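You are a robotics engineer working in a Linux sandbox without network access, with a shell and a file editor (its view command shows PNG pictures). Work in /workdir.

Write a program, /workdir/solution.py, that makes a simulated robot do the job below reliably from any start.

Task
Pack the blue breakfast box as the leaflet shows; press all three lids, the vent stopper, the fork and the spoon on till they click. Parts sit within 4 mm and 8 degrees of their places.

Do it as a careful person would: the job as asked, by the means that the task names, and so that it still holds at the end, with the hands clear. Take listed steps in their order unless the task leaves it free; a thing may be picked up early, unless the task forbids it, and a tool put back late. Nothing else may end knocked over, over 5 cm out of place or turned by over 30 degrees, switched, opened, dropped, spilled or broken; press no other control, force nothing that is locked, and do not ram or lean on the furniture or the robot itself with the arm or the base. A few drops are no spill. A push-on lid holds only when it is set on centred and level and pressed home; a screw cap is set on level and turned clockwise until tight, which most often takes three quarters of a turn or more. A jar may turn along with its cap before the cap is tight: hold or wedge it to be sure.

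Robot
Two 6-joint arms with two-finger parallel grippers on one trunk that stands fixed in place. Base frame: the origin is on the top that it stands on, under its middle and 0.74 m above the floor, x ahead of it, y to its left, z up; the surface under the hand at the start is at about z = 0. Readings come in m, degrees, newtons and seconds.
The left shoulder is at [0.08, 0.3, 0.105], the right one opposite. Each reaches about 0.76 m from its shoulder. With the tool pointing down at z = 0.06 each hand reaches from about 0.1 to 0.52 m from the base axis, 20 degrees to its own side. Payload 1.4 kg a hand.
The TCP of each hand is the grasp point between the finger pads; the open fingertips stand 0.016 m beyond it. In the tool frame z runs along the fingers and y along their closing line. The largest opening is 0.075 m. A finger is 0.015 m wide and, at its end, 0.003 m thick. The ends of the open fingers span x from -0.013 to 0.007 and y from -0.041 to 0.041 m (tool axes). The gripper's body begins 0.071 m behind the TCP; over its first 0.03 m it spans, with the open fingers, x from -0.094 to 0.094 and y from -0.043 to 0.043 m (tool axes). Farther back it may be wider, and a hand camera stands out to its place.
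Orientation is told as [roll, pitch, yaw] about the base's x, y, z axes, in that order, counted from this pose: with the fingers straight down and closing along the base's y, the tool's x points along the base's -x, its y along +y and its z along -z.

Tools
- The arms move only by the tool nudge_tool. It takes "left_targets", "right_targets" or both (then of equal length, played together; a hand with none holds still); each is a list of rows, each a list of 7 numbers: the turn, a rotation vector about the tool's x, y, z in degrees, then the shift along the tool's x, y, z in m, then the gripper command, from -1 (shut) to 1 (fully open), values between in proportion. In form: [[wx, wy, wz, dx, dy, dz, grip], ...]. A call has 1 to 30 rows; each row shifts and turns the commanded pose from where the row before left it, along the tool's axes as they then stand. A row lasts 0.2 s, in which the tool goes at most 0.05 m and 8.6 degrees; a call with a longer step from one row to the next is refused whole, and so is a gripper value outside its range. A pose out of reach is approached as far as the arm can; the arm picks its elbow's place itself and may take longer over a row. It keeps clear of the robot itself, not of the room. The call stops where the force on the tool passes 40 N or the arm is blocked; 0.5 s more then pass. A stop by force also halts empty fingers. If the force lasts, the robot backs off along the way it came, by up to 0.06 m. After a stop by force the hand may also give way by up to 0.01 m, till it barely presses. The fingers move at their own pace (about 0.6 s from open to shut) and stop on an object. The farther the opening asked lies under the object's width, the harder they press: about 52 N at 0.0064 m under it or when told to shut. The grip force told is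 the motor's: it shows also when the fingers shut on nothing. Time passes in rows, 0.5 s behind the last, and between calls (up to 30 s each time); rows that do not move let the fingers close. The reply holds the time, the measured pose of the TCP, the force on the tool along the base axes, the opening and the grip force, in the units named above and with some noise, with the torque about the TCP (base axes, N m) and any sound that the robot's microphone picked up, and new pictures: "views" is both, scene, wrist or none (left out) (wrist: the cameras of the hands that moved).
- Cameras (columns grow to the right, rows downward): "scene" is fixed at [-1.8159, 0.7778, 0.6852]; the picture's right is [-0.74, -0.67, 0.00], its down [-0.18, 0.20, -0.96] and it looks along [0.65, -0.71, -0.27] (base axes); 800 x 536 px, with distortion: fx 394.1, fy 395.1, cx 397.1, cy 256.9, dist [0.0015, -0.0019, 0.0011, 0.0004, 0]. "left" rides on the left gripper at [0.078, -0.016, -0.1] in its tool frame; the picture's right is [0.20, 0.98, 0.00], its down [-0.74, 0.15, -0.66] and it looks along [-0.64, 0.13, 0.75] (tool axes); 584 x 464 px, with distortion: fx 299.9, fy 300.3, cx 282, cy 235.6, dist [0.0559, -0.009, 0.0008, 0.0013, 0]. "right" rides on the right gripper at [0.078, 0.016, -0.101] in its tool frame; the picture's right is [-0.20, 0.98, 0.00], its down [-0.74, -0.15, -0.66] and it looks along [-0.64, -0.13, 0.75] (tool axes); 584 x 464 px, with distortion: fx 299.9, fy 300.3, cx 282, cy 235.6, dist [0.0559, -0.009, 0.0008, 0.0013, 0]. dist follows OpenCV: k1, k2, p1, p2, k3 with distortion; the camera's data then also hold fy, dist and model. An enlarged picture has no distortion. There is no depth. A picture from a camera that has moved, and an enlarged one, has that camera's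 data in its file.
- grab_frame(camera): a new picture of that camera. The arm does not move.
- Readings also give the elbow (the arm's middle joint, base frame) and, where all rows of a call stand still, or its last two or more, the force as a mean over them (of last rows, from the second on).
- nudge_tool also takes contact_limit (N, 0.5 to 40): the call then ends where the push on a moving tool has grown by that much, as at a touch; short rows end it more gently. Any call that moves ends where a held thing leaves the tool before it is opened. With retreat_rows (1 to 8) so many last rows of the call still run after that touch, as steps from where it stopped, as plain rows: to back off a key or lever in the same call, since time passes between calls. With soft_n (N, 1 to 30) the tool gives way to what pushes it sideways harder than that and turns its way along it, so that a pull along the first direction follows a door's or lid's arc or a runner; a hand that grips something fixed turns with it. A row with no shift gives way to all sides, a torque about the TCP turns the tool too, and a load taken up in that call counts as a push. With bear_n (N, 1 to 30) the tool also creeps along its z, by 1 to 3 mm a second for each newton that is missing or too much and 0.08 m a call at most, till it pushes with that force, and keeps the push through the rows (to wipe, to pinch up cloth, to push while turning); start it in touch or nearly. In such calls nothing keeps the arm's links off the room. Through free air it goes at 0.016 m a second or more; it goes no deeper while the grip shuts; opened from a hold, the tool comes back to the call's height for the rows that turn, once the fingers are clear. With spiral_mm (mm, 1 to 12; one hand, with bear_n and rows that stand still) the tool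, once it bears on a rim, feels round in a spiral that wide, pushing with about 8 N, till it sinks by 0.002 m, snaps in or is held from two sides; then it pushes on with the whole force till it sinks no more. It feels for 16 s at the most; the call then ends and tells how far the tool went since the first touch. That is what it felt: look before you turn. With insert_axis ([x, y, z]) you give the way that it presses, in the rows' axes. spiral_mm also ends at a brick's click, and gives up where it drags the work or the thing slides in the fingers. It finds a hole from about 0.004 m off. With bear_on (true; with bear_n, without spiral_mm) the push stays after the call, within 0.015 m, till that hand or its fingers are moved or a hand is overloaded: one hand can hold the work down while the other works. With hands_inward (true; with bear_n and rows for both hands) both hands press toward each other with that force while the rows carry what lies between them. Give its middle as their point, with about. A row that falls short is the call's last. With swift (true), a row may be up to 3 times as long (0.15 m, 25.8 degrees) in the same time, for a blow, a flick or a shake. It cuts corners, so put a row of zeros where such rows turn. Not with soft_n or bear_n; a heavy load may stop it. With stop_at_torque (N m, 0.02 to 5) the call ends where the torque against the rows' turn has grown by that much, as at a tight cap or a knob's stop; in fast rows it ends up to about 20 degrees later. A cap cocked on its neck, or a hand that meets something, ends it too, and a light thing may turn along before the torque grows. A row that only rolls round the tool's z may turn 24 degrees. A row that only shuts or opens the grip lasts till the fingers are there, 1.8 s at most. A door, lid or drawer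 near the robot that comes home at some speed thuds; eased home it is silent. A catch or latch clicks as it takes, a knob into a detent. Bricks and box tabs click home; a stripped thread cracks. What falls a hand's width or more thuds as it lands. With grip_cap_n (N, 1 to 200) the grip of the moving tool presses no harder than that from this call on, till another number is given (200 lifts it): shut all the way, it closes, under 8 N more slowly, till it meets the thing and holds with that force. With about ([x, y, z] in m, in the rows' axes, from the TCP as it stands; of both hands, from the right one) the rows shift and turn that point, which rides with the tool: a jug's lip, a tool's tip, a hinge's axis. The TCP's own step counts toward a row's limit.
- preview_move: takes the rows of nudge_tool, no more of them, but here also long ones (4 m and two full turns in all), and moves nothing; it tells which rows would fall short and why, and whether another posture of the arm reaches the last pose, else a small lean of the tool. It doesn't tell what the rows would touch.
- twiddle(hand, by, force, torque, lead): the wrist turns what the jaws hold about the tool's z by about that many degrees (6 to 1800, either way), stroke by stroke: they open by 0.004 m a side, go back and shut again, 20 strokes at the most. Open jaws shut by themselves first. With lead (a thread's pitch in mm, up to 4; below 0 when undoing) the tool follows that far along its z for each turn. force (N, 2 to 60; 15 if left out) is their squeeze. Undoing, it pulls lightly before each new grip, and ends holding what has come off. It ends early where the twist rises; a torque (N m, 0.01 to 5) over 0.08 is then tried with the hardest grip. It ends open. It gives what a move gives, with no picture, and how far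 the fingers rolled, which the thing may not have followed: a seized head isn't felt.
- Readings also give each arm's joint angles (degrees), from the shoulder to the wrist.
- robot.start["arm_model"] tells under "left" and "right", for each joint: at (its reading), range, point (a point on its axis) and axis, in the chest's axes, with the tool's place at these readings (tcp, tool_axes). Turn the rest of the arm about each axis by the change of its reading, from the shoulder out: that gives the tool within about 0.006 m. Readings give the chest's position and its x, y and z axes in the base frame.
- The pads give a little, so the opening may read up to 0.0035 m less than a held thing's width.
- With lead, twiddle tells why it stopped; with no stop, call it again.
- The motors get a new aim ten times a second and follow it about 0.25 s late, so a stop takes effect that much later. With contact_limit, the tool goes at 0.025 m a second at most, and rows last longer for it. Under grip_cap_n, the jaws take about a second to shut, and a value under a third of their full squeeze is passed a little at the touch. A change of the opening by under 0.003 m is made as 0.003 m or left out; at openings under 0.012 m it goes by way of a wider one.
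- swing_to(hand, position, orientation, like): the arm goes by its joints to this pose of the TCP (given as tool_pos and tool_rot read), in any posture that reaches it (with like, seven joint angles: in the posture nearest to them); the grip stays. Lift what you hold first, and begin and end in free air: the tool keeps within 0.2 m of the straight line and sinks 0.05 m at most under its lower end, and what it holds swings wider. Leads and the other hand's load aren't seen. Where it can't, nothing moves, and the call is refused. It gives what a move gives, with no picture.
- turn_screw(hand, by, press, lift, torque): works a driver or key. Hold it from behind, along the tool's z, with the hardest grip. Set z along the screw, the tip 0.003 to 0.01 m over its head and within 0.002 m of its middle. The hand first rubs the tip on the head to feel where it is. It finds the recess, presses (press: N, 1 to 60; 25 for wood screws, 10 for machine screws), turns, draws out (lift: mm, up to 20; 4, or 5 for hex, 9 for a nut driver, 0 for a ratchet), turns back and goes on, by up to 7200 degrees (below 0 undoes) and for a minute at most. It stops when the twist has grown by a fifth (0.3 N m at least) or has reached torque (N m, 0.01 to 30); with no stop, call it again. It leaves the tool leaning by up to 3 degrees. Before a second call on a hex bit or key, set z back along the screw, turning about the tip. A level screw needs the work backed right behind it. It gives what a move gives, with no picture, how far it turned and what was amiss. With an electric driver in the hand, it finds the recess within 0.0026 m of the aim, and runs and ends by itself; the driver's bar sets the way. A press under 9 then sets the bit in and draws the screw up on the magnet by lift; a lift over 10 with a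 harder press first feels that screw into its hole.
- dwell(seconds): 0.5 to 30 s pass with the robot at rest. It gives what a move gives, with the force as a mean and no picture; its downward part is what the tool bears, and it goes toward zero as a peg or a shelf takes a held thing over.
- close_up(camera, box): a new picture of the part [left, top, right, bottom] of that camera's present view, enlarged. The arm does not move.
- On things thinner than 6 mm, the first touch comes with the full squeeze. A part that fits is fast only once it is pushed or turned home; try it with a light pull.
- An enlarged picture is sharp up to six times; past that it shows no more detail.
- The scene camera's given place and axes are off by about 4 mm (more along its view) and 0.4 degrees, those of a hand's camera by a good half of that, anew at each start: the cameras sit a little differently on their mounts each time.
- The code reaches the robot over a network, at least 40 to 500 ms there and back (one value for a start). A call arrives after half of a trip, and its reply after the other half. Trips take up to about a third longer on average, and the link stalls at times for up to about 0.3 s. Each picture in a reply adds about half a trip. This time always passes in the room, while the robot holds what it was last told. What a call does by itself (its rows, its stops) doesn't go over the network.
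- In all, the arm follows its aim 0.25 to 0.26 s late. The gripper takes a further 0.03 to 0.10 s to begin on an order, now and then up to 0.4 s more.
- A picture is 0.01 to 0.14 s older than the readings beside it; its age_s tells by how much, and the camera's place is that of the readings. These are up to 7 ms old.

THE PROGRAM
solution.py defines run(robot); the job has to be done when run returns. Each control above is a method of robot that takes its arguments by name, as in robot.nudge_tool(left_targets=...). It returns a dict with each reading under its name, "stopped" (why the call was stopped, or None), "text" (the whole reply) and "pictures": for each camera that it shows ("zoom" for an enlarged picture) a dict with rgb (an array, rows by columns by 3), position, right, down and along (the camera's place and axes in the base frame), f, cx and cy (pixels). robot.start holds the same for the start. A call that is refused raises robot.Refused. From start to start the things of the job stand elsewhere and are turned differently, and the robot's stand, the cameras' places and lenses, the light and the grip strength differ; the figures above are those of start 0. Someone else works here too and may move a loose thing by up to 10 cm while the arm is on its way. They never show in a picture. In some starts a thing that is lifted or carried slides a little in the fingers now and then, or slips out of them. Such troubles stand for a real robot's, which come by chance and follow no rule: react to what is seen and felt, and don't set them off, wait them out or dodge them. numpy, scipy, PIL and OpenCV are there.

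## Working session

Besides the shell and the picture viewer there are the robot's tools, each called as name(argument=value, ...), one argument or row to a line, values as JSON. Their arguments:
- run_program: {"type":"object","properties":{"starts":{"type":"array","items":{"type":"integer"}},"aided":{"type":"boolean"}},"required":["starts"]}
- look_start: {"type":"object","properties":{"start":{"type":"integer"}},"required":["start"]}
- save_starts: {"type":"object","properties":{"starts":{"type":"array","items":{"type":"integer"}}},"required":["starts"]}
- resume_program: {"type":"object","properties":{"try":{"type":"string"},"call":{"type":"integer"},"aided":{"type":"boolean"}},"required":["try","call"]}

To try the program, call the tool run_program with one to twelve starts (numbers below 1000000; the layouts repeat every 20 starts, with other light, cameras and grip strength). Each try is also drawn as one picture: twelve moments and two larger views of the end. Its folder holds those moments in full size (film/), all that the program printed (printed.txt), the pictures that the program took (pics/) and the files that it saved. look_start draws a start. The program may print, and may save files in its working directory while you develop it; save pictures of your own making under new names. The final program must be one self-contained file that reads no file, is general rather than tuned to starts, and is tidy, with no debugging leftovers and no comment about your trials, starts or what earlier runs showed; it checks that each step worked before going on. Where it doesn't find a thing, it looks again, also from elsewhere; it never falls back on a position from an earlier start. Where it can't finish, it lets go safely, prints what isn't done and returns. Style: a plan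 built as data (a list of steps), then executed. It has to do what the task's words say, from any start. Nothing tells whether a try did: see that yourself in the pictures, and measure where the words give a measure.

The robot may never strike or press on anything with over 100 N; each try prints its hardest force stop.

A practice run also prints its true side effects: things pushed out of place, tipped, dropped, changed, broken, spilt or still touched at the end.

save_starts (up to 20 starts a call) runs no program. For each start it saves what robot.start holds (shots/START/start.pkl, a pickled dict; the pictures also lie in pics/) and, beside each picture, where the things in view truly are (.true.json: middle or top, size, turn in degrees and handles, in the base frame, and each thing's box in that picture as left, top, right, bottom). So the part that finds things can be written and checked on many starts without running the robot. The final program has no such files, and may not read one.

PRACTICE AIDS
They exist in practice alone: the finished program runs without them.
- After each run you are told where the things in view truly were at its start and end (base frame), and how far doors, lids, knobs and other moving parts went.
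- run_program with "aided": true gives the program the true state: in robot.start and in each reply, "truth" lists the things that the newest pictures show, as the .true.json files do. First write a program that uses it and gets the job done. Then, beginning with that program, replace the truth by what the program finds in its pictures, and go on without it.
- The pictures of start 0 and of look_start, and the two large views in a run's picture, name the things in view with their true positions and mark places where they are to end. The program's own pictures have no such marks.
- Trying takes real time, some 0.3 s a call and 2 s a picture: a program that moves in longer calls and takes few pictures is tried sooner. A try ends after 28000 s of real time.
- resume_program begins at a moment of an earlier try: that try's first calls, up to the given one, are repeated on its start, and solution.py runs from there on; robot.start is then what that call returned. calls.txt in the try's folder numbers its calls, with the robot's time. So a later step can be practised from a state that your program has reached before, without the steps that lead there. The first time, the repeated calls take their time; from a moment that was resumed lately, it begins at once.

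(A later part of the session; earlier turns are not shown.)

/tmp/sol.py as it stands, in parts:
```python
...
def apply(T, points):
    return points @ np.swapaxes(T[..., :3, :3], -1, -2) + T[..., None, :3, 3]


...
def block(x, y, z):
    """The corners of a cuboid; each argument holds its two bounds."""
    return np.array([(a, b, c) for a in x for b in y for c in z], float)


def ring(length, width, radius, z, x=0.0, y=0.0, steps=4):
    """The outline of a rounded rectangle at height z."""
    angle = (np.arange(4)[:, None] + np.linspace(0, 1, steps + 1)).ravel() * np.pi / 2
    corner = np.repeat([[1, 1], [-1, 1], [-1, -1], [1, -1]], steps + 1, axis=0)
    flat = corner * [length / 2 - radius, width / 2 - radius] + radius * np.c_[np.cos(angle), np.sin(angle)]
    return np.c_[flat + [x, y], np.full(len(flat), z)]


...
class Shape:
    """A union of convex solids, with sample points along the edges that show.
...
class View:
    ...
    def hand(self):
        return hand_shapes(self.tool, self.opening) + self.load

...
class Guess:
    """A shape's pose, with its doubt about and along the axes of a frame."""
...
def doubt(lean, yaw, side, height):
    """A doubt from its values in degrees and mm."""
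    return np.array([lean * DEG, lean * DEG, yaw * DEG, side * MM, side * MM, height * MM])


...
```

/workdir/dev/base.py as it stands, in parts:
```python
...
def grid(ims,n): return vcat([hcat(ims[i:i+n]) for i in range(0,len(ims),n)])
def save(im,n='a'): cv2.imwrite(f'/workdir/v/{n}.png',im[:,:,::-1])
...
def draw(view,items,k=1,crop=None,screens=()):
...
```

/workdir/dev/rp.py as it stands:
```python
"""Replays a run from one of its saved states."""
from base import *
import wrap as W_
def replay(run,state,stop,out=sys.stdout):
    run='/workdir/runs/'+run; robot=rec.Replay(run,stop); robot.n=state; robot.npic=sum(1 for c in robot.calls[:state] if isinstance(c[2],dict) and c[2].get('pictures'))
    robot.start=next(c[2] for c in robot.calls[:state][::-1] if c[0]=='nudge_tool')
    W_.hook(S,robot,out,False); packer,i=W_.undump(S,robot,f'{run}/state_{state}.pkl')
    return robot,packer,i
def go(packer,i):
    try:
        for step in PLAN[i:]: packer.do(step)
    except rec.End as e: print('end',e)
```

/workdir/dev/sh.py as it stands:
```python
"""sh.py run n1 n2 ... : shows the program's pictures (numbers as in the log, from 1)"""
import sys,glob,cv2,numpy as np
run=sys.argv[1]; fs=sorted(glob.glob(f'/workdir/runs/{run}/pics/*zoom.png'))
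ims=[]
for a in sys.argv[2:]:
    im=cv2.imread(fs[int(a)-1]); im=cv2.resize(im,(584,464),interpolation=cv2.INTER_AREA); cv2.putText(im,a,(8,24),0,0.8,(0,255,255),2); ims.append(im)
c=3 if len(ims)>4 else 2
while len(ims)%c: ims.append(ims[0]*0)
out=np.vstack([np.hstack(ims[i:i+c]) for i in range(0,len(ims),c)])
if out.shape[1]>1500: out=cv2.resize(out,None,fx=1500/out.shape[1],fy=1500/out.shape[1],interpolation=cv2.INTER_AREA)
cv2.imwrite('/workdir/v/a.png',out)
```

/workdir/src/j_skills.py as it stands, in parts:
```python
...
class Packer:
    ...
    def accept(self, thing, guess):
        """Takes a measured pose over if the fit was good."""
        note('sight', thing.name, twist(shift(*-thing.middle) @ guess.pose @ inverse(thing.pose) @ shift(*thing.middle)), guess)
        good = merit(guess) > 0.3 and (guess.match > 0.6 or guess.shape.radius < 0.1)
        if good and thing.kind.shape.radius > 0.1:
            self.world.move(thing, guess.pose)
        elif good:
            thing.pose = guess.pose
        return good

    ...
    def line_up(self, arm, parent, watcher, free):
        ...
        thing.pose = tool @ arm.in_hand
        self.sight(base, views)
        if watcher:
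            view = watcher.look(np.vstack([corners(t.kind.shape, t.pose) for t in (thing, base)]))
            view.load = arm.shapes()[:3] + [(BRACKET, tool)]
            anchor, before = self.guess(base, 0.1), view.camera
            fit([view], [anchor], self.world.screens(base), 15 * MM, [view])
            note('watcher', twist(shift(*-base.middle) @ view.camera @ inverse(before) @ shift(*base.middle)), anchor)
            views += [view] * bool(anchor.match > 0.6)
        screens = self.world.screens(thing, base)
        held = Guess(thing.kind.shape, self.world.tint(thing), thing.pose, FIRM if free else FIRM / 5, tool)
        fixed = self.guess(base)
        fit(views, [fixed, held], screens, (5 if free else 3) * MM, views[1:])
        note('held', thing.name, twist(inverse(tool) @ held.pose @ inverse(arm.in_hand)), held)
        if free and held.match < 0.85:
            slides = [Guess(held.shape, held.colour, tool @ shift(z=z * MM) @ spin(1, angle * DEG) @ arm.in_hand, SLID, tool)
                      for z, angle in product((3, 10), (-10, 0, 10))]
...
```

View /workdir/v/a.png

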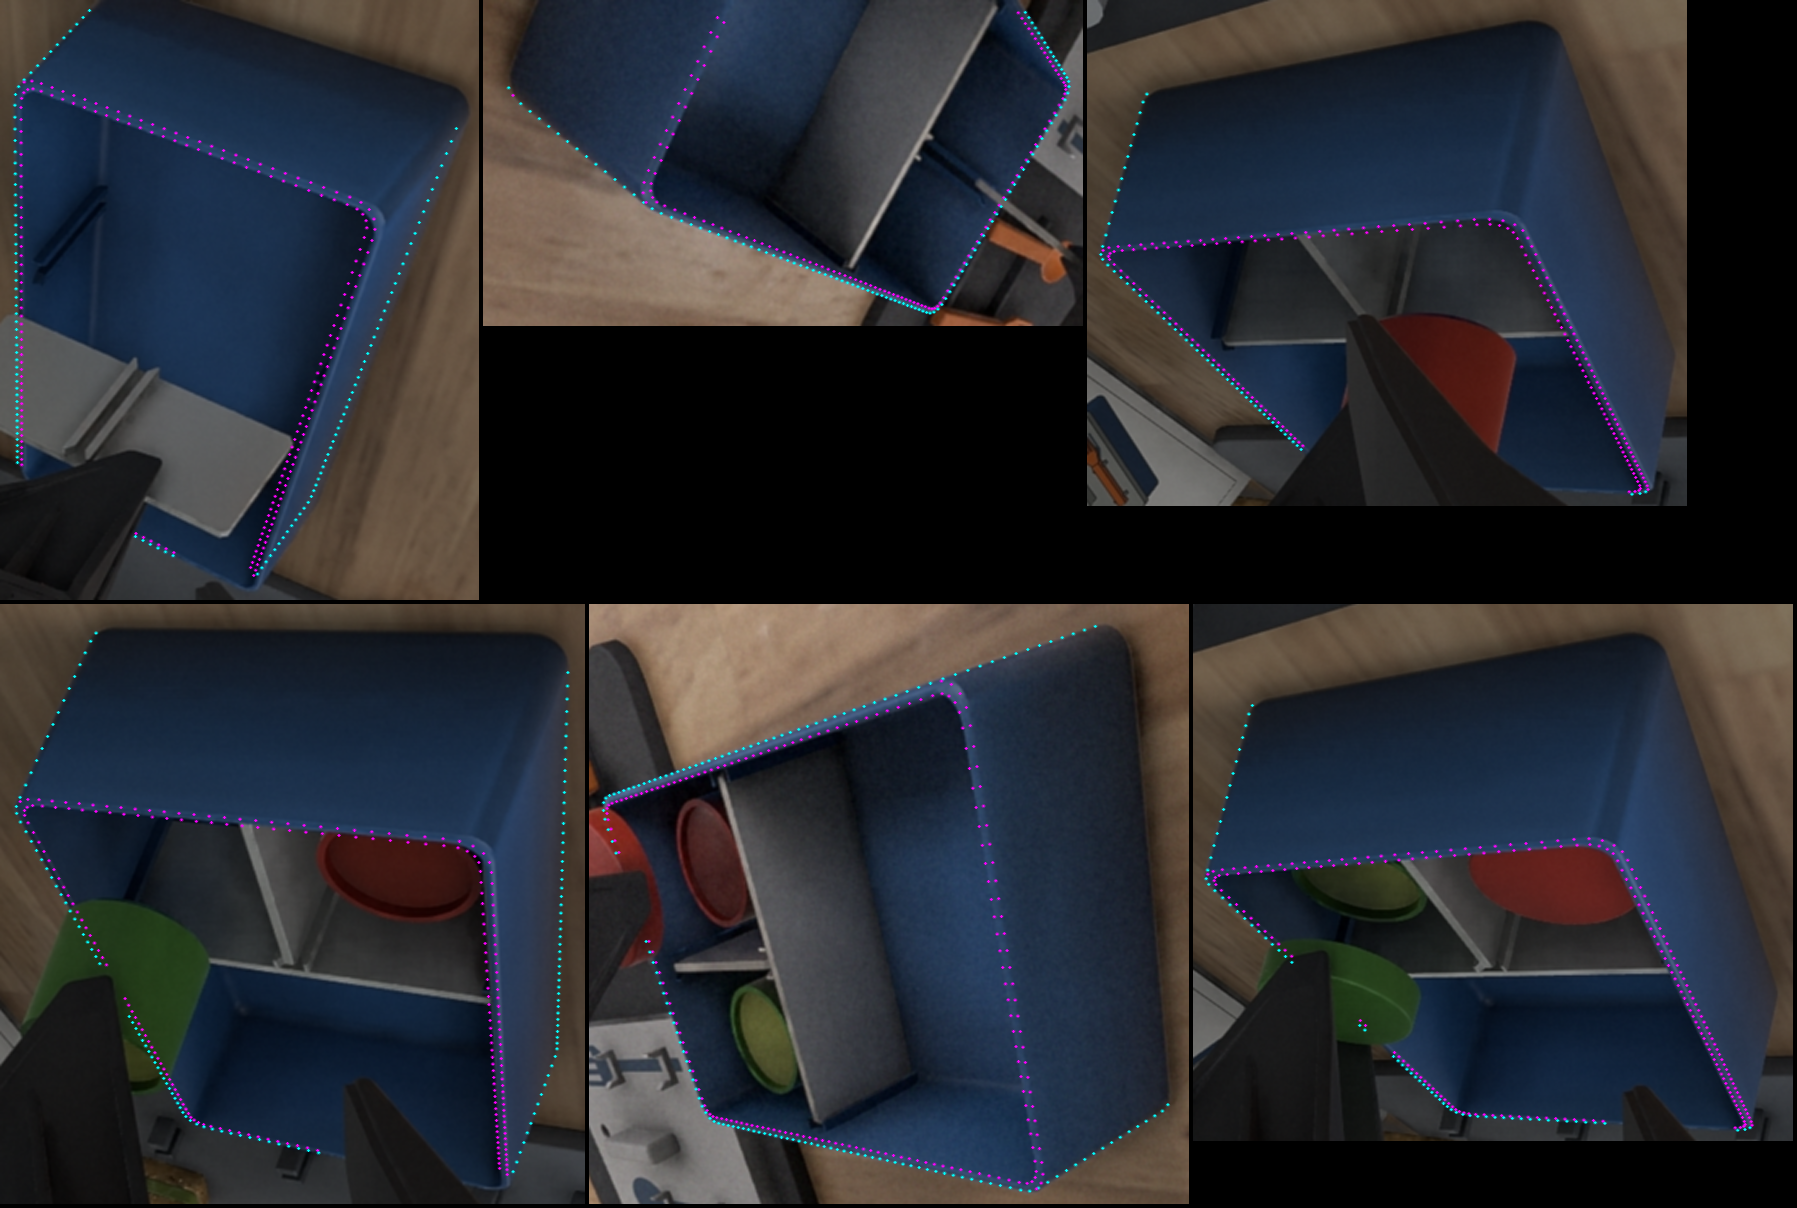

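```bash
cd /workdir; cat > dev/t7b.py <<'EOF'
src=open('t7.py').read().split('def box(')[0]; exec(src)
def box(d,h,r=8,t=0):
    a=np.array([0,30,60,90])*DEG
    out=np.vstack([ring(191.2-2*t-2*d*(1-np.sin(x)),123.2-2*t-2*d*(1-np.sin(x)),max(r-d*(1-np.sin(x)),1),h*(1-np.cos(x))) for x in a]+[ring(191.2,123.2,r,56)])
    so=[s/MM for s in BOX.solids]
    for s in so[1:]: s[:,2]=s[:,2].clip(h+20*(t>0))
    so[0]=block((-88,88),(-52,52),(0,4))
    return Shape(so,outline=[out],loops=[ring(186.4,118.4,5.6,56)],spacing=4)
ims=[]
for d,h,r,t in ((0.5,0.5,8,0),(2,2,8,0),(3,3,8,0),(4,4,8,0),(5,5,8,0),(7,7,8,0),(3,3,8,1),(5,5,8,1),(3,3,8,2)):
    sh=box(d,h,r,t); ms=[]
    for v,T,sc in got:
        v=copy(v); g=Guess(sh,'blue',T,doubt(0.05,0.05,0.05,0.05)); fit([v],[g],sc,12*MM,[v]); ms.append(g.match)
        if (d,h,t)==(4,4,0) and len(ims)<6: ims.append(draw(v,[(sh,g.pose)],500,apply(T,sh.corners),v.hand()+sc[-1:]))
    print(d,h,r,t,(np.array(ms)*100).round(),np.mean(ms).round(3))
save(grid(ims,3))
EOF
./py t7b.py
```

```text
11
0.5 0.5 8 0 [79. 97. 41. 47. 72. 51. 95. 77. 43. 96. 72.] 0.701
2 2 8 0 [80. 97. 48. 59. 76. 52. 95. 82. 51. 97. 76.] 0.74
3 3 8 0 [79. 97. 55. 55. 79. 58. 96. 86. 56. 98. 79.] 0.762
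4 4 8 0 [78. 98. 56. 60. 84. 65. 95. 86. 64. 98. 80.] 0.786
5 5 8 0 [79. 98. 60. 62. 89. 70. 95. 88. 66. 98. 82.] 0.805
7 7 8 0 [74. 98. 62. 63. 91. 75. 96. 89. 66. 98. 79.] 0.81
3 3 8 1 [79. 99. 57. 56. 84. 62. 99. 82. 54. 98. 76.] 0.768
5 5 8 1 [83. 99. 60. 64. 90. 69. 99. 86. 64. 99. 80.] 0.811
3 3 8 2 [84. 96. 56. 52. 88. 65. 99. 82. 60. 94. 77.] 0.776
```

View /workdir/v/a.png

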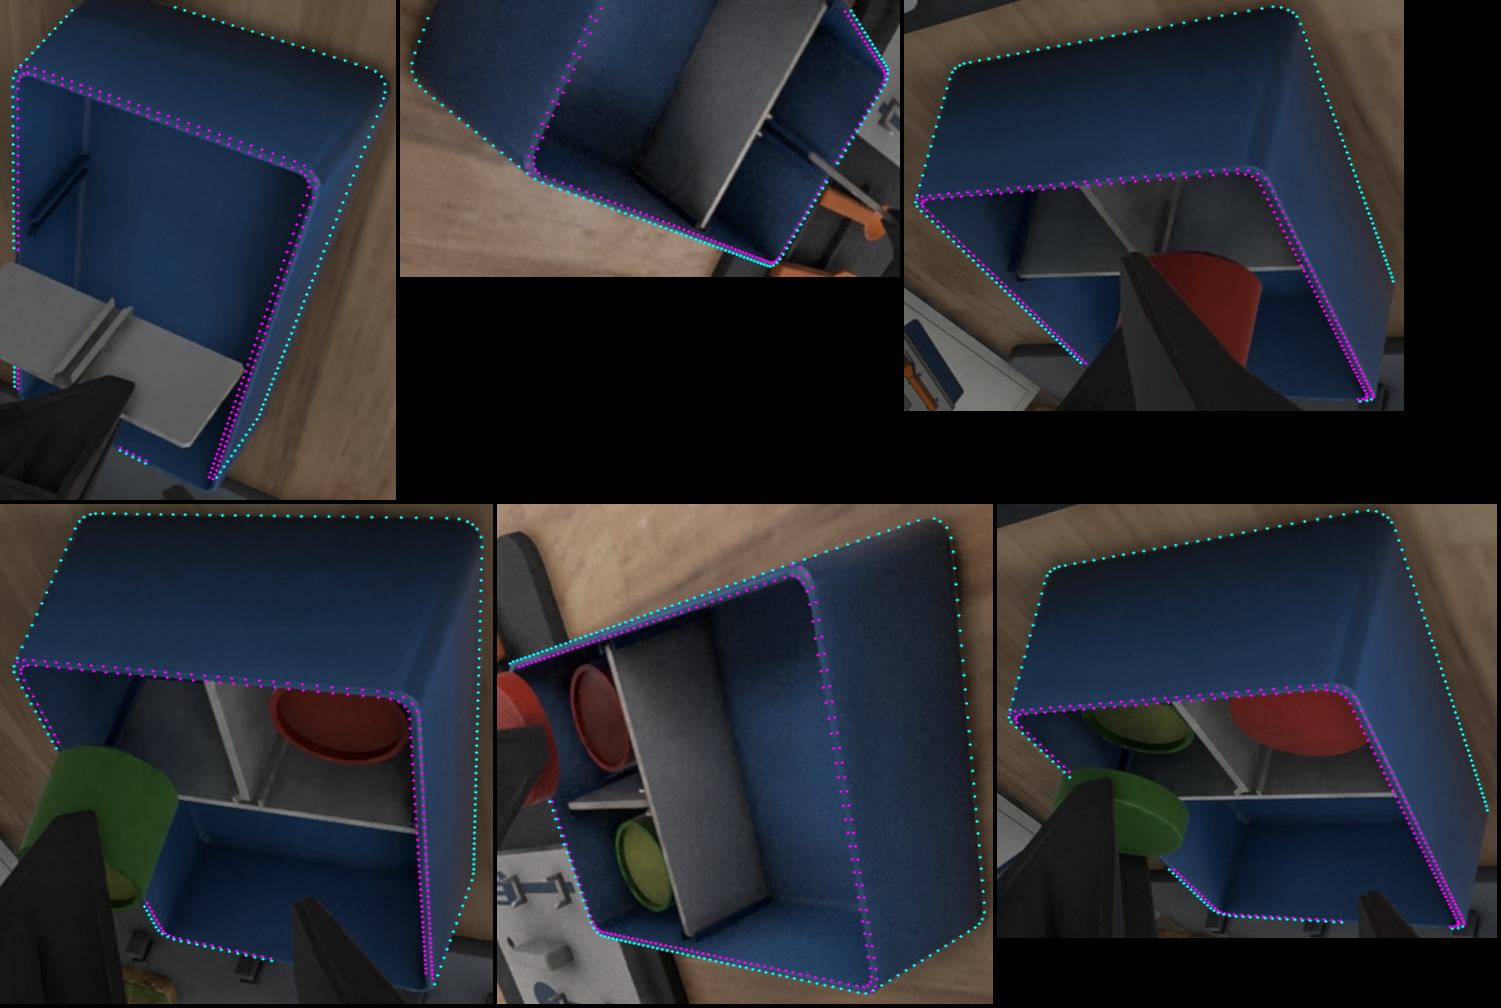

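```bash
cd /workdir; sed -i 's/bool(anchor.match > 0.6)/bool(anchor.match > 0.55)/; s/(guess.match > 0.6 or guess.shape.radius < 0.1)/(guess.match > 0.55 or guess.shape.radius < 0.1)/' src/j_skills.py
```

```text
(no output)
```

run_program(
  starts=[0,8],
  aided=true,
)

```text
start 0: the program ran to its end; ended at 1324 s after 571 calls; force stops 0; side effects: lunch lid is still touched; picture: runs/014_start0/film.png
truly, at the start (base frame, m): blue breakfast box middle [0.306, -0.043, 0.028], turned -97.0 degrees; long divider middle [0.404, 0.128, 0.033], turned -90.0 degrees; short divider middle [0.259, 0.13, 0.033], turned 0.0 degrees; green dip pot middle [0.135, 0.151, 0.018], turned -166.0 degrees; red dip pot middle [0.234, 0.295, 0.028], turned -90.0 degrees; toasted sandwich middle [0.501, 0.359, 0.024], turned -55.0 degrees; toasted sandwich middle [0.173, 0.007, 0.016], turned -111.0 degrees; red pot lid middle [0.291, 0.379, 0.015], turned -117.0 degrees; box lid middle [0.461, -0.399, 0.026], turned -171.0 degrees; orange fork middle [0.234, -0.309, 0.023], turned -90.0 degrees; orange spoon middle [0.294, -0.308, 0.023], turned -90.0 degrees; black packing board middle [0.344, -0.355, 0.009], turned -90.0 degrees; grey packing board middle [0.344, 0.235, 0.013], turned -90.0 degrees; white salad board middle [0.316, -0.36, -0.158], turned -90.0 degrees; beech toast board middle [0.316, 0.22, -0.137], turned -90.0 degrees; leaflet middle [0.609, -0.066, 0.133], turned -91.0 degrees
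truly, at the end (base frame, m): blue breakfast box middle [0.306, -0.043, 0.028], turned -98.0 degrees; long divider middle [0.302, -0.064, 0.027], turned -98.0 degrees; toasted sandwich middle [0.284, -0.002, 0.02], turned -97.0 degrees; toasted sandwich middle [0.336, -0.01, 0.02], turned -98.0 degrees; box lid middle [0.174, -0.522, 0.198], turned 113.0 degrees; orange fork middle [0.234, -0.309, 0.023], turned -90.0 degrees; orange spoon middle [0.294, -0.308, 0.023], turned -90.0 degrees; napkin middle [0.326, -0.62, 0.024], its own corners [[0.333, -0.635, 0.001], [0.389, -0.701, 0.005], [0.402, -0.629, 0.031], [0.207, -0.533, 0.003]], 23% lying open; black packing board middle [0.344, -0.355, 0.009], turned -90.0 degrees; grey packing board middle [0.344, 0.235, 0.013], turned -90.0 degrees; white salad board middle [0.316, -0.36, -0.158], turned -90.0 degrees
not done: box lid

start 8: the program ran to its end; ended at 1358 s after 665 calls; force stops 0; side effects: lunch sandwich2 broken; lunch lid is still touched; picture: runs/014_start8/film.png
truly, at the start (base frame, m): blue breakfast box middle [0.301, -0.072, 0.028], turned -95.0 degrees; long divider middle [0.404, 0.128, 0.033], turned -90.0 degrees; short divider middle [0.259, 0.13, 0.033], turned 0.0 degrees; green dip pot middle [0.385, 0.397, 0.024], turned 157.0 degrees; red dip pot middle [0.234, 0.295, 0.028], turned -90.0 degrees; toasted sandwich middle [0.22, 0.391, 0.025], turned 165.0 degrees; toasted sandwich middle [0.493, 0.198, 0.026], turned 165.0 degrees; green pot lid middle [0.314, 0.21, 0.015], turned -90.0 degrees; red pot lid middle [0.189, 0.091, 0.011], turned 85.0 degrees; box lid middle [0.384, -0.321, 0.026], turned -91.0 degrees; orange fork middle [0.214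, -0.303, 0.023], turned -91.0 degrees; orange spoon middle [0.274, -0.304, 0.023], turned -91.0 degrees; grey packing board middle [0.344, 0.235, 0.013], turned -90.0 degrees; black packing board middle [0.324, -0.351, 0.009], turned -91.0 degrees; leaflet middle [0.596, -0.06, 0.133], turned -90.0 degrees; napkin middle [0.326, -0.62, 0.024], its own corners [[0.333, -0.635, 0.001], [0.389, -0.701, 0.005], [0.402, -0.629, 0.031], [0.207, -0.533, 0.003]], 23% lying open
truly, at the end (base frame, m): blue breakfast box middle [0.39, -0.13, 0.028], turned -105.0 degrees; long divider middle [0.386, -0.151, 0.027], turned -105.0 degrees; short divider middle [0.377, -0.184, 0.027], turned -105.0 degrees; green dip pot middle [0.407, -0.202, 0.022], turned 36.0 degrees; toasted sandwich middle [0.426, -0.1, 0.02], turned -105.0 degrees; toasted sandwich middle [0.377, -0.087, 0.02], turned 74.0 degrees; green pot lid middle [0.407, -0.202, 0.037], turned -149.0 degrees; red pot lid middle [0.348, -0.189, 0.037], turned -114.0 degrees; box lid middle [0.17, -0.537, 0.202], turned -67.0 degrees; orange fork middle [0.225, -0.322, 0.023], turned -96.0 degrees; orange spoon middle [0.284, -0.329, 0.023], turned -96.0 degrees; napkin middle [0.326, -0.621, 0.024], its own corners [[0.333, -0.635, 0.001], [0.389, -0.701, 0.005], [0.402, -0.63, 0.032], [0.204, -0.537, 0.003]], 22% lying open; black packing board middle [0.329, -0.381, 0.009], turned -96.0 degrees; grey packing board middle [0.344, 0.235, 0.013], turned -90.0 degrees
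not done: box lid
```

```bash
cd /workdir; ./lg 014_start0 150 571 150 | grep -E 'STEP|carry|down|pressed|seated|setback|slid|found' | head -70
```

```text
#156/54 down 0.585 [0 -0.3 0 -0.2 -0.2 -0.6]
#172/60 down 0.57 0.689 0.694
#177/60 pressed True [-0.4 0.3 -0.5 0 0.4 1.4]
#182/61 seated [-0.1 0 -0.1 -0.5 -1 0.5] est(58.6 -31.4 37.6 0) true(58.9 -31.1 37 0 t0)
#182/61 STEP green pot lid
#182/61 carry green pot lid left 3.79 False 20
#188/63 down -0.219 [0 0.1 0.1 0.5 0.9 0]
#205/69 down 0.611 1.91 1.92
#212/69 pressed True [-0.5 0.6 0.3 0.8 -0.4 0.8]
#218/70 seated [0 0 0.1 1.1 1.8 0.6] est(56.2 29.5 37.8 0) true(56.5 29.1 37 0 t0)
#218/70 STEP first sandwich
#218/70 carry first sandwich left 5.37 True 24
#224/72 down -1.72 [-0.2 0.1 0.1 -1.1 0.4 1.5]
#233/72 carry first sandwich left 1.53 False 0
#239/74 down -0.399 [0 0.2 0.1 -0.9 -0.5 0.4]
#247/76 slid? [-0.2 -1.1 0.6 0.1 2.4 3.3] m0.44 s320
#256/80 down 1.06 1.59 1.59
#262/81 seated [0 0 0.5 -0.2 0.2 0.1] est(-37.7 -26.8 20.6 0.5) true(-37.5 -27.5 20 1 t0)
#262/81 STEP second sandwich
#262/81 carry second sandwich right 1.61 False 0.00312
#270/83 down 0.13 [0 0 0.1 -0.5 0.1 -0.1]
#277/85 slid? [0.1 -0.5 -0.4 0.2 -1.8 0.5] m0.46 s333
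#286/89 down 1.4 1.13 1.08
#291/90 seated [0 0 -0.8 -0.9 1.5 0.6] est(-36.5 25.5 21.1 -0.9) true(-36.9 25.1 20 0 t0)
#291/90 STEP box lid
#291/90 carry box lid right 1.04 False 0.0133
#298/92 down 1.09 [0.1 0 -0.1 0.3 0.3 -1.1]
#306/94 setback the box is not where it was
#331/105 setback the box is not to be seen
#355/116 setback the box is not to be seen
#379/127 setback the box is not to be seen
#403/138 setback the box is not to be seen
#427/149 setback the box is not to be seen
#451/160 setback the box is not to be seen
#475/171 setback the box is not to be seen
#499/182 setback the box is not to be seen
#523/193 setback the box is not to be seen
#547/204 setback the box is not to be seen
#571/215 setback the box is not to be seen
```

```bash
cd /workdir; ./lg 014_start8 150 665 150 | grep -E 'STEP|carry|down|pressed|seated|setback|slid|found' | head -90
```

```text
#150/52 seated [0 0 0 0.6 -0.7 0] est(58.4 29.7 21.9 0) true(57.6 30.1 22 0 t0)
#150/52 STEP red pot lid
#150/52 carry red pot lid right 1.62 False 8.41
#158/54 down 0.341 [0.1 0 0.1 0.3 0 -0.3]
#174/60 down 0.875 0.848 0.847
#180/60 pressed True [-0.3 0.4 -0.3 1 1 0.4]
#185/61 seated [0 0 0.1 1.5 -0.9 0.7] est(57.1 -32 37.8 0) true(57 -32.2 37 0 t0)
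#185/61 STEP green pot lid
#185/61 carry green pot lid left 4.19 False 20
#192/63 down 0.633 [0 0 0.2 -0.3 0.1 -0.6]
#209/69 down 1.54 1.16 1.17
#213/69 pressed True [0.4 0.6 0.1 -1.7 0.1 1.5]
#219/70 seated [0 0 0 0.3 1.1 0.6] est(57.4 31.5 37.7 0) true(57.4 32.1 37 0 t0)
#219/70 STEP first sandwich
#219/70 carry first sandwich left 2.26 False 10
#225/72 down -0.804 [0 -0.1 0.1 0.9 -0.1 0.7]
#229/72 setback the hand is empty
#236/74 found [266 -11.7 30.1] 34.4
#236/74 carry first sandwich right 6.03 False 34.4
#242/76 down 1.17 [-0.2 0 0 -0.3 0.4 -1.2]
#249/78 slid? [0.2 -3.7 -0.4 -0.3 -1.8 -1.2] m0.27 s165
#250/78 setback the box is not where it was
#251/78 setback the hand is empty
#274/88 found [386.8 -125.6 -0.1] 0.0142
#290/95 found [394.8 -82.9 36.6] 8.07
#290/95 carry first sandwich right 2.05 False 8.07
#296/97 down 1.34 [-0.1 -0.1 0.1 -0.1 -0.8 -1.4]
#300/97 setback the first sandwich is not in the hand
#304/99 found [412.1 -83.9 -0.1] 0.000774
#304/99 carry first sandwich right 2.24 False 10
#310/101 down 0.548 [0.1 0.1 0 -0.1 0.3 -0.5]
#317/103 slid? [1 -14.3 0 9.9 -2.5 6.2] m0.48 s298
#326/107 down 1.5 1.11 1.11
#331/108 seated [0 0 0.8 -2.5 1 0.1] est(-35 -28 20.6 0.9) true(-34.7 -29 20 0 t0)
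#338/110 down 32.2 [-1.6 0.4 0.4 3.3 9.1 -32.1]
#339/110 setback the fingers did not get round the first sandwich
#341/111 seated [0 0 1.7 -2.5 1.7 0] est(-35 -28.7 20.5 1.8) true(-35.7 -29.2 20 0 t0)
#347/113 down 0.478 [0.5 0 -0.3 -1.5 -2.3 -0.2]
#355/114 seated [0 0 -1.4 0.8 -1.7 0.2] est(-38.3 -25.3 20.7 -1.5) true(-38.2 -23.7 20 -1 t0)
#355/114 STEP second sandwich
#355/114 carry second sandwich left 4.16 True 16.2
#363/116 down -0.997 [-0.1 0.1 0.3 -0.3 0 1.1]
#371/116 carry second sandwich right 2.13 False 10
#378/118 down 1.57 [-0.2 -0.2 -0.1 0.1 1.3 -1.6]
#385/120 slid? [0.2 0.4 -0.1 0.1 -1 -0.1] m0.42 s400
#394/124 down 0.965 0.56 0.561
#399/125 seated [0 0 -0.4 0.3 0.2 0.2] est(-37.8 26.8 20.7 -0.5) true(-38.3 27 20 0 t0)
#399/125 STEP box lid
#399/125 carry box lid right 0.785 False 0.0208
#401/126 setback the box lid is not where it was
#405/128 found [390.9 -349.8 10 ] 0.014
#405/128 carry box lid right 0.785 False 0.014
#412/130 down 0.293 [-0.1 -0.1 0.3 -0.4 0.2 -0.3]
#419/132 slid? [0.2 0.2 0 -0.1 0 0.7] m0.70 s1487
#423/134 slid? [0 0 0 -0.1 0 0] m0.54 s533
#424/134 setback the box is not where it was
#449/145 setback the box is not to be seen
#473/156 setback the box is not to be seen
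#497/167 setback the box is not to be seen
#521/178 setback the box is not to be seen
#545/189 setback the box is not to be seen
#569/200 setback the box is not to be seen
#593/211 setback the box is not to be seen
#617/222 setback the box is not to be seen
#641/233 setback the box is not to be seen
#665/244 setback the box is not to be seen
```

```bash
cd /workdir; ./lg 014_start8 219 302 170 | cut -c1-150; ./py sh.py 014_start8 72 73 74 76 77 78
```

```text
#219/70 sight box [-0.1 0 -0.4 0.2 -1.1 -1] m1.00 s496
#219/70 sight green pot lid [0 0 0 -0.3 0.9 0.6] m1.00 s302
#219/70 seated [0 0 0 0.3 1.1 0.6] est(57.4 31.5 37.7 0) true(57.4 32.1 37 0 t0)
#219/70 STEP first sandwich
#219/70 carry first sandwich left 2.26 False 10
 .220 l n19 [483.1 193.2 111.8] F [5 -1 1] w75 g0 
#221/71 sight first sandwich [0 0 0.1 1.8 -1.2 0.7] m0.51 s258
 .222 l n5 [484 194.9 73.1] F [1 -0 2] w56.1 g0 
#223/72 sight first sandwich [0 0 0.2 -0.3 0.8 -0.1] m0.45 s248
 .224 l n2 cont=15 [484.7 195.4 69.7] F [2 -0 1] w56.1 g0 
 .225 l n4 cont=15 [483.8 195.3 53.6] F [1 -1 0] w56.1 g0 
#225/72 down -0.804 [0 -0.1 0.1 0.9 -0.1 0.7]
 .226 l n1 grip=4 [483.8 195.7 53.4] F [-1 0 0] w39.9 g13 
 .227 l n1 [483.8 195.6 53.3] F [-0 -1 -0] w38 g4 
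 .228 l n6 [484.5 195.1 113.5] F [-3 1 -2] w38 g3 
#229/72 setback the hand is empty
#229/72 find first sandwich
 .230 l n25 [169.6 532.5 217.1] F [2 2 3] w0 g0 
 .232 r n23 [203.8 -218.2 315.5] F [1 -1 -3] w75 g0 
 .235 r n36 [137.6 -164 292.6] F [-0 0 2] w75 g0 
#236/74 found [266 -11.7 30.1] 34.4
#236/74 carry first sandwich right 6.03 False 34.4
 .237 r n23 [265.1 -33.4 124.5] F [-3 -2 -2] w75 g0 
#238/75 sight first sandwich [2.7 5.5 5.5 1.9 6 0.5] m0.99 s142
 .239 r n2 [271.2 -28.1 109.8] F [1 2 2] w56.1 g0 
#240/76 sight first sandwich [-0.3 1.2 0.1 -0.1 -1 0.3] m0.98 s206
 .241 r n2 cont=15 [272 -28.6 103.7] F [-0 1 1] w56.1 g0 
 .242 r n8 cont=15 [270.1 -29 65.4] F [0 -1 2] w56.1 g0 
#242/76 down 1.17 [-0.2 0 0 -0.3 0.4 -1.2]
 .243 r n1 grip=4 [269.2 -28.8 64.6] F [1 2 1] w38.2 g5 
 .244 r n1 [269.2 -28.8 64.6] F [-0 2 1] w38.2 g6 
 .245 r n6 [268.4 -32.2 119.5] F [-0 0 -6] w38.2 g5 
 .246 r n10 [278.7 -29.9 116.3] F [-2 -3 -2] w38 g5 
 .247 l n15 [312.8 180.6 184.8] F [1 1 2] w74.8 g0 
#248/77 sight box [0 0 -1.1 -1.2 0.1 -0.1] m0.02 s229
#249/78 watcher [0.4 -0.2 0 -14.4 1.4 -4.3] m0.36 s390
#249/78 held first sandwich [0.2 -3.7 -0.4 -0.3 -1.8 -1.2] m0.27 s165
#249/78 slid? [0.2 -3.7 -0.4 -0.3 -1.8 -1.2] m0.27 s165
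#249/78 sight box [0 0 -1.1 -1.2 0.1 -0.1] m0.02 s229
#249/78 at est(-42.1 -27.5 91.7 -0.1) true(-36.5 -41.3 58 1 t51)
 .250 r n1 [280.3 -28.8 125 ] F [-4 -4 -6] w38 g5 
#250/78 setback the box is not where it was
#250/78 find box
#251/78 setback the hand is empty
#251/78 find box
 .252 l n15 [170.6 532.9 217.3] F [2 2 3] w74.8 g0 
 .253 r n23 [333.3 -176.8 168.8] F [-3 0 -0] w75 g0 
 .255 r n6 [263.6 -141.9 196.5] F [2 -1 -0] w75 g0 
 .257 r n8 [258.2 -187.1 248.1] F [-0 0 -2] w75 g0 
 .260 r n37 [392.2 -476.2 190.3] F [-3 1 -2] w75 g0 
 .262 r n10 [195.6 -453.1 198.3] F [1 0 2] w75 g0 
 .264 r n8 [271 -332.5 167.4] F [-1 -1 -2] w75 g0 
 .266 r n11 [211.1 -175.4 222 ] F [-0 1 2] w75 g0 
 .269 r n37 [151.1 -111.8 228.7] F [-3 2 -3] w75 g0 
 .271 r n10 [350.5 -83.2 276.4] F [-3 -0 -3] w75 g0 
 .273 r n8 [371.8 -282.6 292.1] F [0 -2 0] w75 g0 
#274/88 found [386.8 -125.6 -0.1] 0.0142
#274/88 find first sandwich
 .275 r n28 [249.3 -495 123.5] F [2 0 1] w75 g0 
 .278 r n44 [178.4 -447.2 296.5] F [2 1 2] w75 g0 
 .281 r n38 [221.3 -450.5 180 ] F [0 1 2] w75 g0 
 .283 r n9 [394.4 -474.3 189.6] F [-5 1 -2] w75 g0 
 .285 r n10 [193.4 -454.3 199.6] F [1 0 2] w75 g0 
 .287 r n8 [272.8 -330.5 166.7] F [-1 -2 -0] w75 g0 
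 .289 r n11 [210.8 -176.6 222 ] F [2 -1 -2] w75 g0 
#290/95 found [394.8 -82.9 36.6] 8.07
#290/95 carry first sandwich right 2.05 False 8.07
 .291 r n16 [388.6 -95.9 134.6] F [-3 -3 -1] w75 g0 
#292/96 sight first sandwich [5.3 -2.6 -1.3 -1 0.3 -0.8] m0.60 s267
 .293 r n5 [387.7 -97.9 99.3] F [1 2 2] w56.9 g0 
#294/97 sight first sandwich [7.8 -6.4 3.3 0.1 0.1 -1] m0.74 s266
 .295 r n3 cont=15 [385.5 -98.5 87.9] F [1 1 2] w56.9 g0 
 .296 r n5 cont=15 [385.6 -100.5 68.7] F [-1 -0 0] w56.9 g0 
#296/97 down 1.34 [-0.1 -0.1 0.1 -0.1 -0.8 -1.4]
 .297 r n1 grip=4 [385.3 -101 67.6] F [-1 -1 -1] w0 g42 
 .298 r n1 [385.3 -101 67.7] F [-1 -0 -1] w0 g41 
 .299 r n1 [385.4 -100.6 67.6] F [-1 -1 -0] w48.9 g0 
 .300 r n6 [385.3 -100.8 127 ] F [0 -1 -2] w48.9 g0 
#300/97 setback the first sandwich is not in the hand
#300/97 find first sandwich
 .301 r n8 [363.4 -88.6 214.5] F [1 2 1] w75 g0 
```

View /workdir/v/a.png

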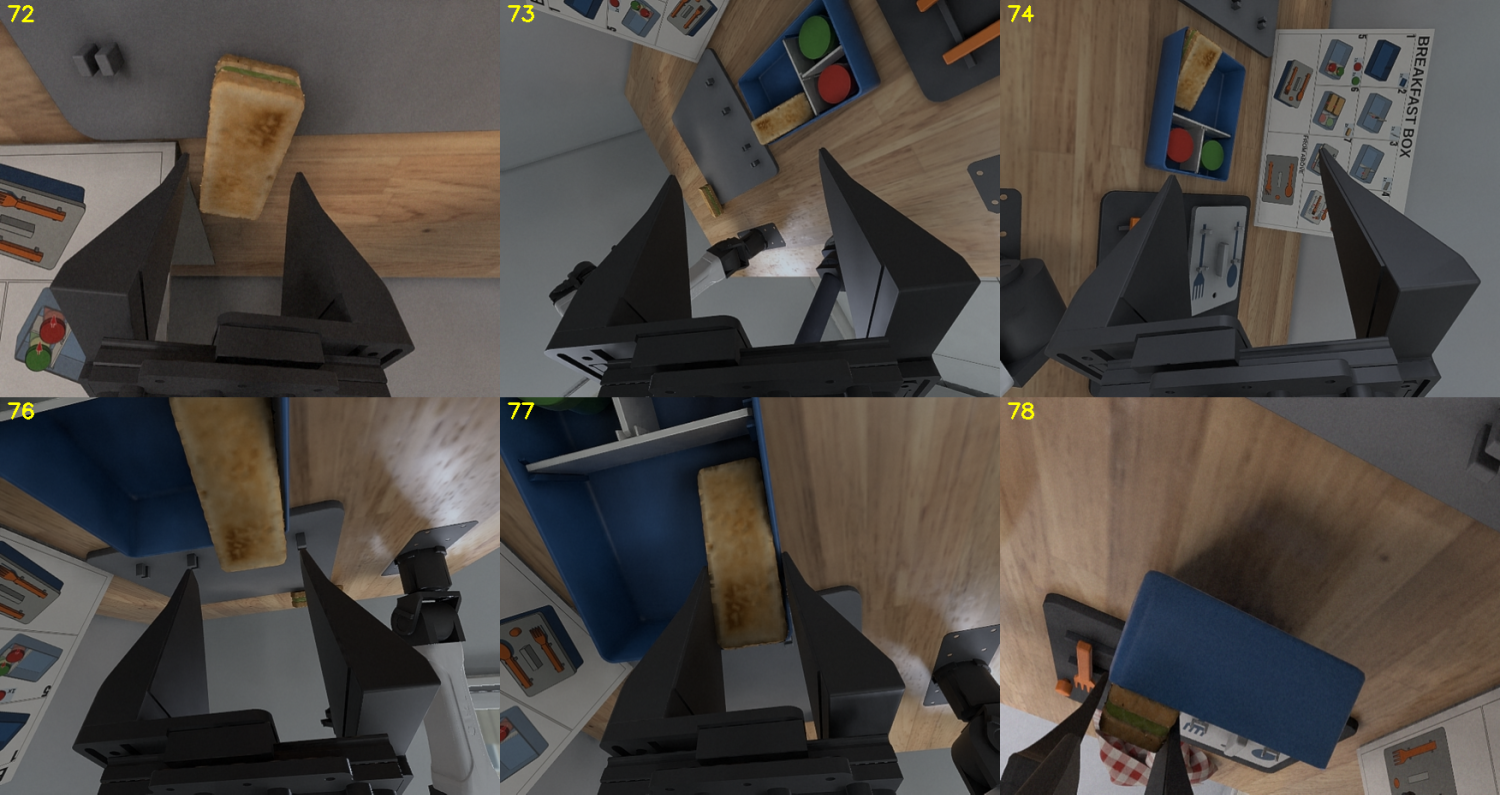

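```bash
cd /workdir; ./lg 014_start8 330 356 170 | cut -c1-150; ./lg 014_start0 292 310 170; ./lg 014_start8 413 425; ./py sh.py 014_start0 93 94 95 97; cp v/a.png v/b.png; ./py sh.py 014_start8 108 109 110 131 133 134
```

```text
 .330 r n13 [334.3 -82.1 169.3] F [2 3 3] w75 g0 
#331/108 sight box [0 -0.1 0.5 -0.6 1.3 0.1] m1.00 s376
#331/108 sight first sandwich [0 0 0.8 -1.1 -0.8 0.1] m0.55 s269
#331/108 seated [0 0 0.8 -2.5 1 0.1] est(-35 -28 20.6 0.9) true(-34.7 -29 20 0 t0)
 .332 r n13 [374 -98.1 104.5] F [-5 -4 -2] w75 g0 
#333/109 sight first sandwich [0 0 -0.6 0.3 2.2 -2] m0.79 s213
 .334 r n6 [369.9 -94.3 69.9] F [3 3 23] w50.6 g0 
#335/110 sight first sandwich [0 0.1 0 0.6 -0.1 -2.4] m0.57 s201
 .336 r n4 cont=15 [364.5 -95.1 70.2] F [-1 -1 12] w44.5 g0 row 4 (right hand): changed by as much as was asked; the commanded pos 
 .337 r n2 [365.2 -95.9 68.9] F [1 4 23] w44.7 g1 
 .338 r n2 [364.3 -95.4 70 ] F [4 3 16] w44.5 g0 
#338/110 down 32.2 [-1.6 0.4 0.4 3.3 9.1 -32.1]
 .339 r n6 [365.6 -94.4 122 ] F [-4 -4 -2] w44.5 g0 
#339/110 setback the fingers did not get round the first sandwich
 .340 r n13 [336.3 -82.6 168.9] F [1 3 1] w74.5 g0 
#341/111 sight box [0 0 0 -0.3 -0.6 -0.1] m1.00 s380
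#341/111 sight first sandwich [0 0 1.7 -1.6 -1.9 0] m0.58 s269
#341/111 seated [0 0 1.7 -2.5 1.7 0] est(-35 -28.7 20.5 1.8) true(-35.7 -29.2 20 0 t0)
 .342 r n12 [372.8 -97.6 104.6] F [-0 -1 0] w74.5 g0 
#343/112 sight first sandwich [0 0 -1.4 1.6 4.4 -2] m0.81 s201
 .344 r n6 [370.3 -93.7 69.7] F [1 -1 25] w50.2 g0 
#345/113 sight first sandwich [0 0.1 0.2 0.1 -2.2 -2.8] m0.51 s181
 .346 r n4 cont=15 [376.4 -95.3 42.3] F [1 1 0] w44.1 g0 
 .347 r n1 cont=15 [376 -94.4 38 ] F [1 1 1] w47 g0 
#347/113 down 0.478 [0.5 0 -0.3 -1.5 -2.3 -0.2]
 .348 r n1 grip=4 [374.6 -95.5 37.6] F [4 2 2] w35.9 g3 
 .349 r n1 [374.5 -95.5 37.5] F [-2 -0 1] w33 g6 
 .350 r n1 [373.5 -96.4 39.5] F [-0 -0 -2] w33 g6 
 .351 r n1 cont=15 [375 -93.1 38.2] F [-4 -3 -1] w33 g6 
 .352 r n1 [375.9 -92.7 38.6] F [-1 -1 -1] w47.9 g0 
 .353 r n6 [376.7 -93.7 96.6] F [-1 -1 -3] w47.9 g0 
 .354 r n13 [335 -80.6 170.4] F [-0 -1 0] w75 g0 
#355/114 sight box [0 0 0.6 -2.3 1 -0.2] m1.00 s381
#355/114 sight first sandwich [0 0 -1.4 0.4 -2.2 0.2] m0.52 s269
#355/114 seated [0 0 -1.4 0.8 -1.7 0.2] est(-38.3 -25.3 20.7 -1.5) true(-38.2 -23.7 20 -1 t0)
#355/114 STEP second sandwich
#355/114 carry second sandwich left 4.16 True 16.2
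 .293 r n19 [465.4 -401.1 105.8] F [-9 2 -3] w74.5 g0 
#294/91 sight box lid [0 0.1 0.1 0.7 0.1 -0.6] m0.96 s645
 .295 r n5 [461.7 -401.7 68.4] F [-6 1 -2] w49.6 g0 
#296/92 sight box lid [0 -0.2 -0.1 1.4 -1.4 1.1] m0.95 s548
 .297 r n1 cont=15 [462.8 -403.6 63.7] F [3 -2 1] w25.5 g0 
 .298 r n4 cont=15 [463 -403.3 44.8] F [2 -0 1] w25.5 g0 
#298/92 down 1.09 [0.1 0 -0.1 0.3 0.3 -1.1]
 .299 r n1 grip=200 [463.2 -402.6 44.4] F [-3 -0 -0] w11.2 g52 
 .300 r n1 [463.2 -402.6 44.4] F [-2 0 1] w11.2 g52 
 .301 r n6 [465.1 -403.4 104.2] F [-6 1 -3] w11.2 g52 
 .302 r n18 [297.3 -26.6 112.4] F [3 4 0] w11.2 g52 
 .303 l n18 [146 134.4 209.4] F [1 2 3] w75 g0 
#304/93 sight box [0 0 0 0 0 0] m0.00 s0
#305/94 watcher [0 0 0 0 0 0] m0.00 s0
#305/94 held box lid [0 0 0 0.4 0.1 1.4] m0.95 s538
#305/94 sight box [0 0 0 0 0 0] m0.00 s0
#305/94 at est(-0.9 -2 93.2 0.1) true(-2.6 -3.4 93 1 t0)
 .306 r n2 [297.5 -26.7 127 ] F [-2 -2 -3] w11.2 g52 
#306/94 setback the box is not where it was
#306/94 find box
 .307 r n23 [168.8 -533.4 221.8] F [2 -2 1] w11.2 g52 
 .308 l n7 [155.5 137.3 320.3] F [-1 -1 -3] w75 g0 
 .310 l n12 [267.3 226.2 267.8] F [0 -1 0] w75 g0 
 .413 r n1 grip=200 [390.8 -356.7 41.4] F [-0 1 2] w11.5 g54 
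 .414 r n1 [390.8 -356.7 41.4] F [-1 -0 1] w11.5 g54 
 .415 r n6 [390.8 -355.9 98.5] F [0 0 -2] w11.5 g54 
 .416 r n26 [391.2 -128.1 111.5] F [-0 -0 0] w11.5 g54 
 .417 l n22 [248.1 12.7 261.8] F [2 -0 1] w74.8 g0 
#418/131 sight box [0 0 0 0 0 0] m0.00 s0
#419/132 watcher [0 0 -0.1 -0.5 0.9 -2.4] m0.85 s43
#419/132 held box lid [0.2 0.2 0 -0.1 0 0.7] m0.70 s1487
#419/132 slid? [0.2 0.2 0 -0.1 0 0.7] m0.70 s1487
#419/132 sight box [0 0 -0.3 -0.3 -0.4 0] m0.87 s46
#419/132 at est(0.2 0.2 95.4 0) true(-1 -0.3 96 0 t0)
 .420 r n3 cont=15 [391.9 -125.9 97.1] F [0 -0 0] w11.5 g54 
 .421 r n1 cont=15 [390.7 -127.7 95.7] F [6 4 0] w11.5 g54 
#422/133 sight box [0 0 0 0 0 0] m0.00 s0
#423/134 watcher [0 0 0 -0.1 -0.3 0] m0.42 s19
#423/134 held box lid [0 0 0 -0.1 0 0] m0.54 s533
#423/134 slid? [0 0 0 -0.1 0 0] m0.54 s533
#423/134 sight box [0 0 0 0 0 0] m0.00 s0
#423/134 at est(-0.1 -0.3 79.6 0) true(-0.7 -1.2 79 0 t0)
 .424 r n3 [391.3 -127.7 124.6] F [-4 -2 -3] w11.5 g54 
#424/134 setback the box is not where it was
#424/134 find box
 .425 r n19 [170.2 -533.9 219.9] F [1 -1 0] w11.5 g54 
```

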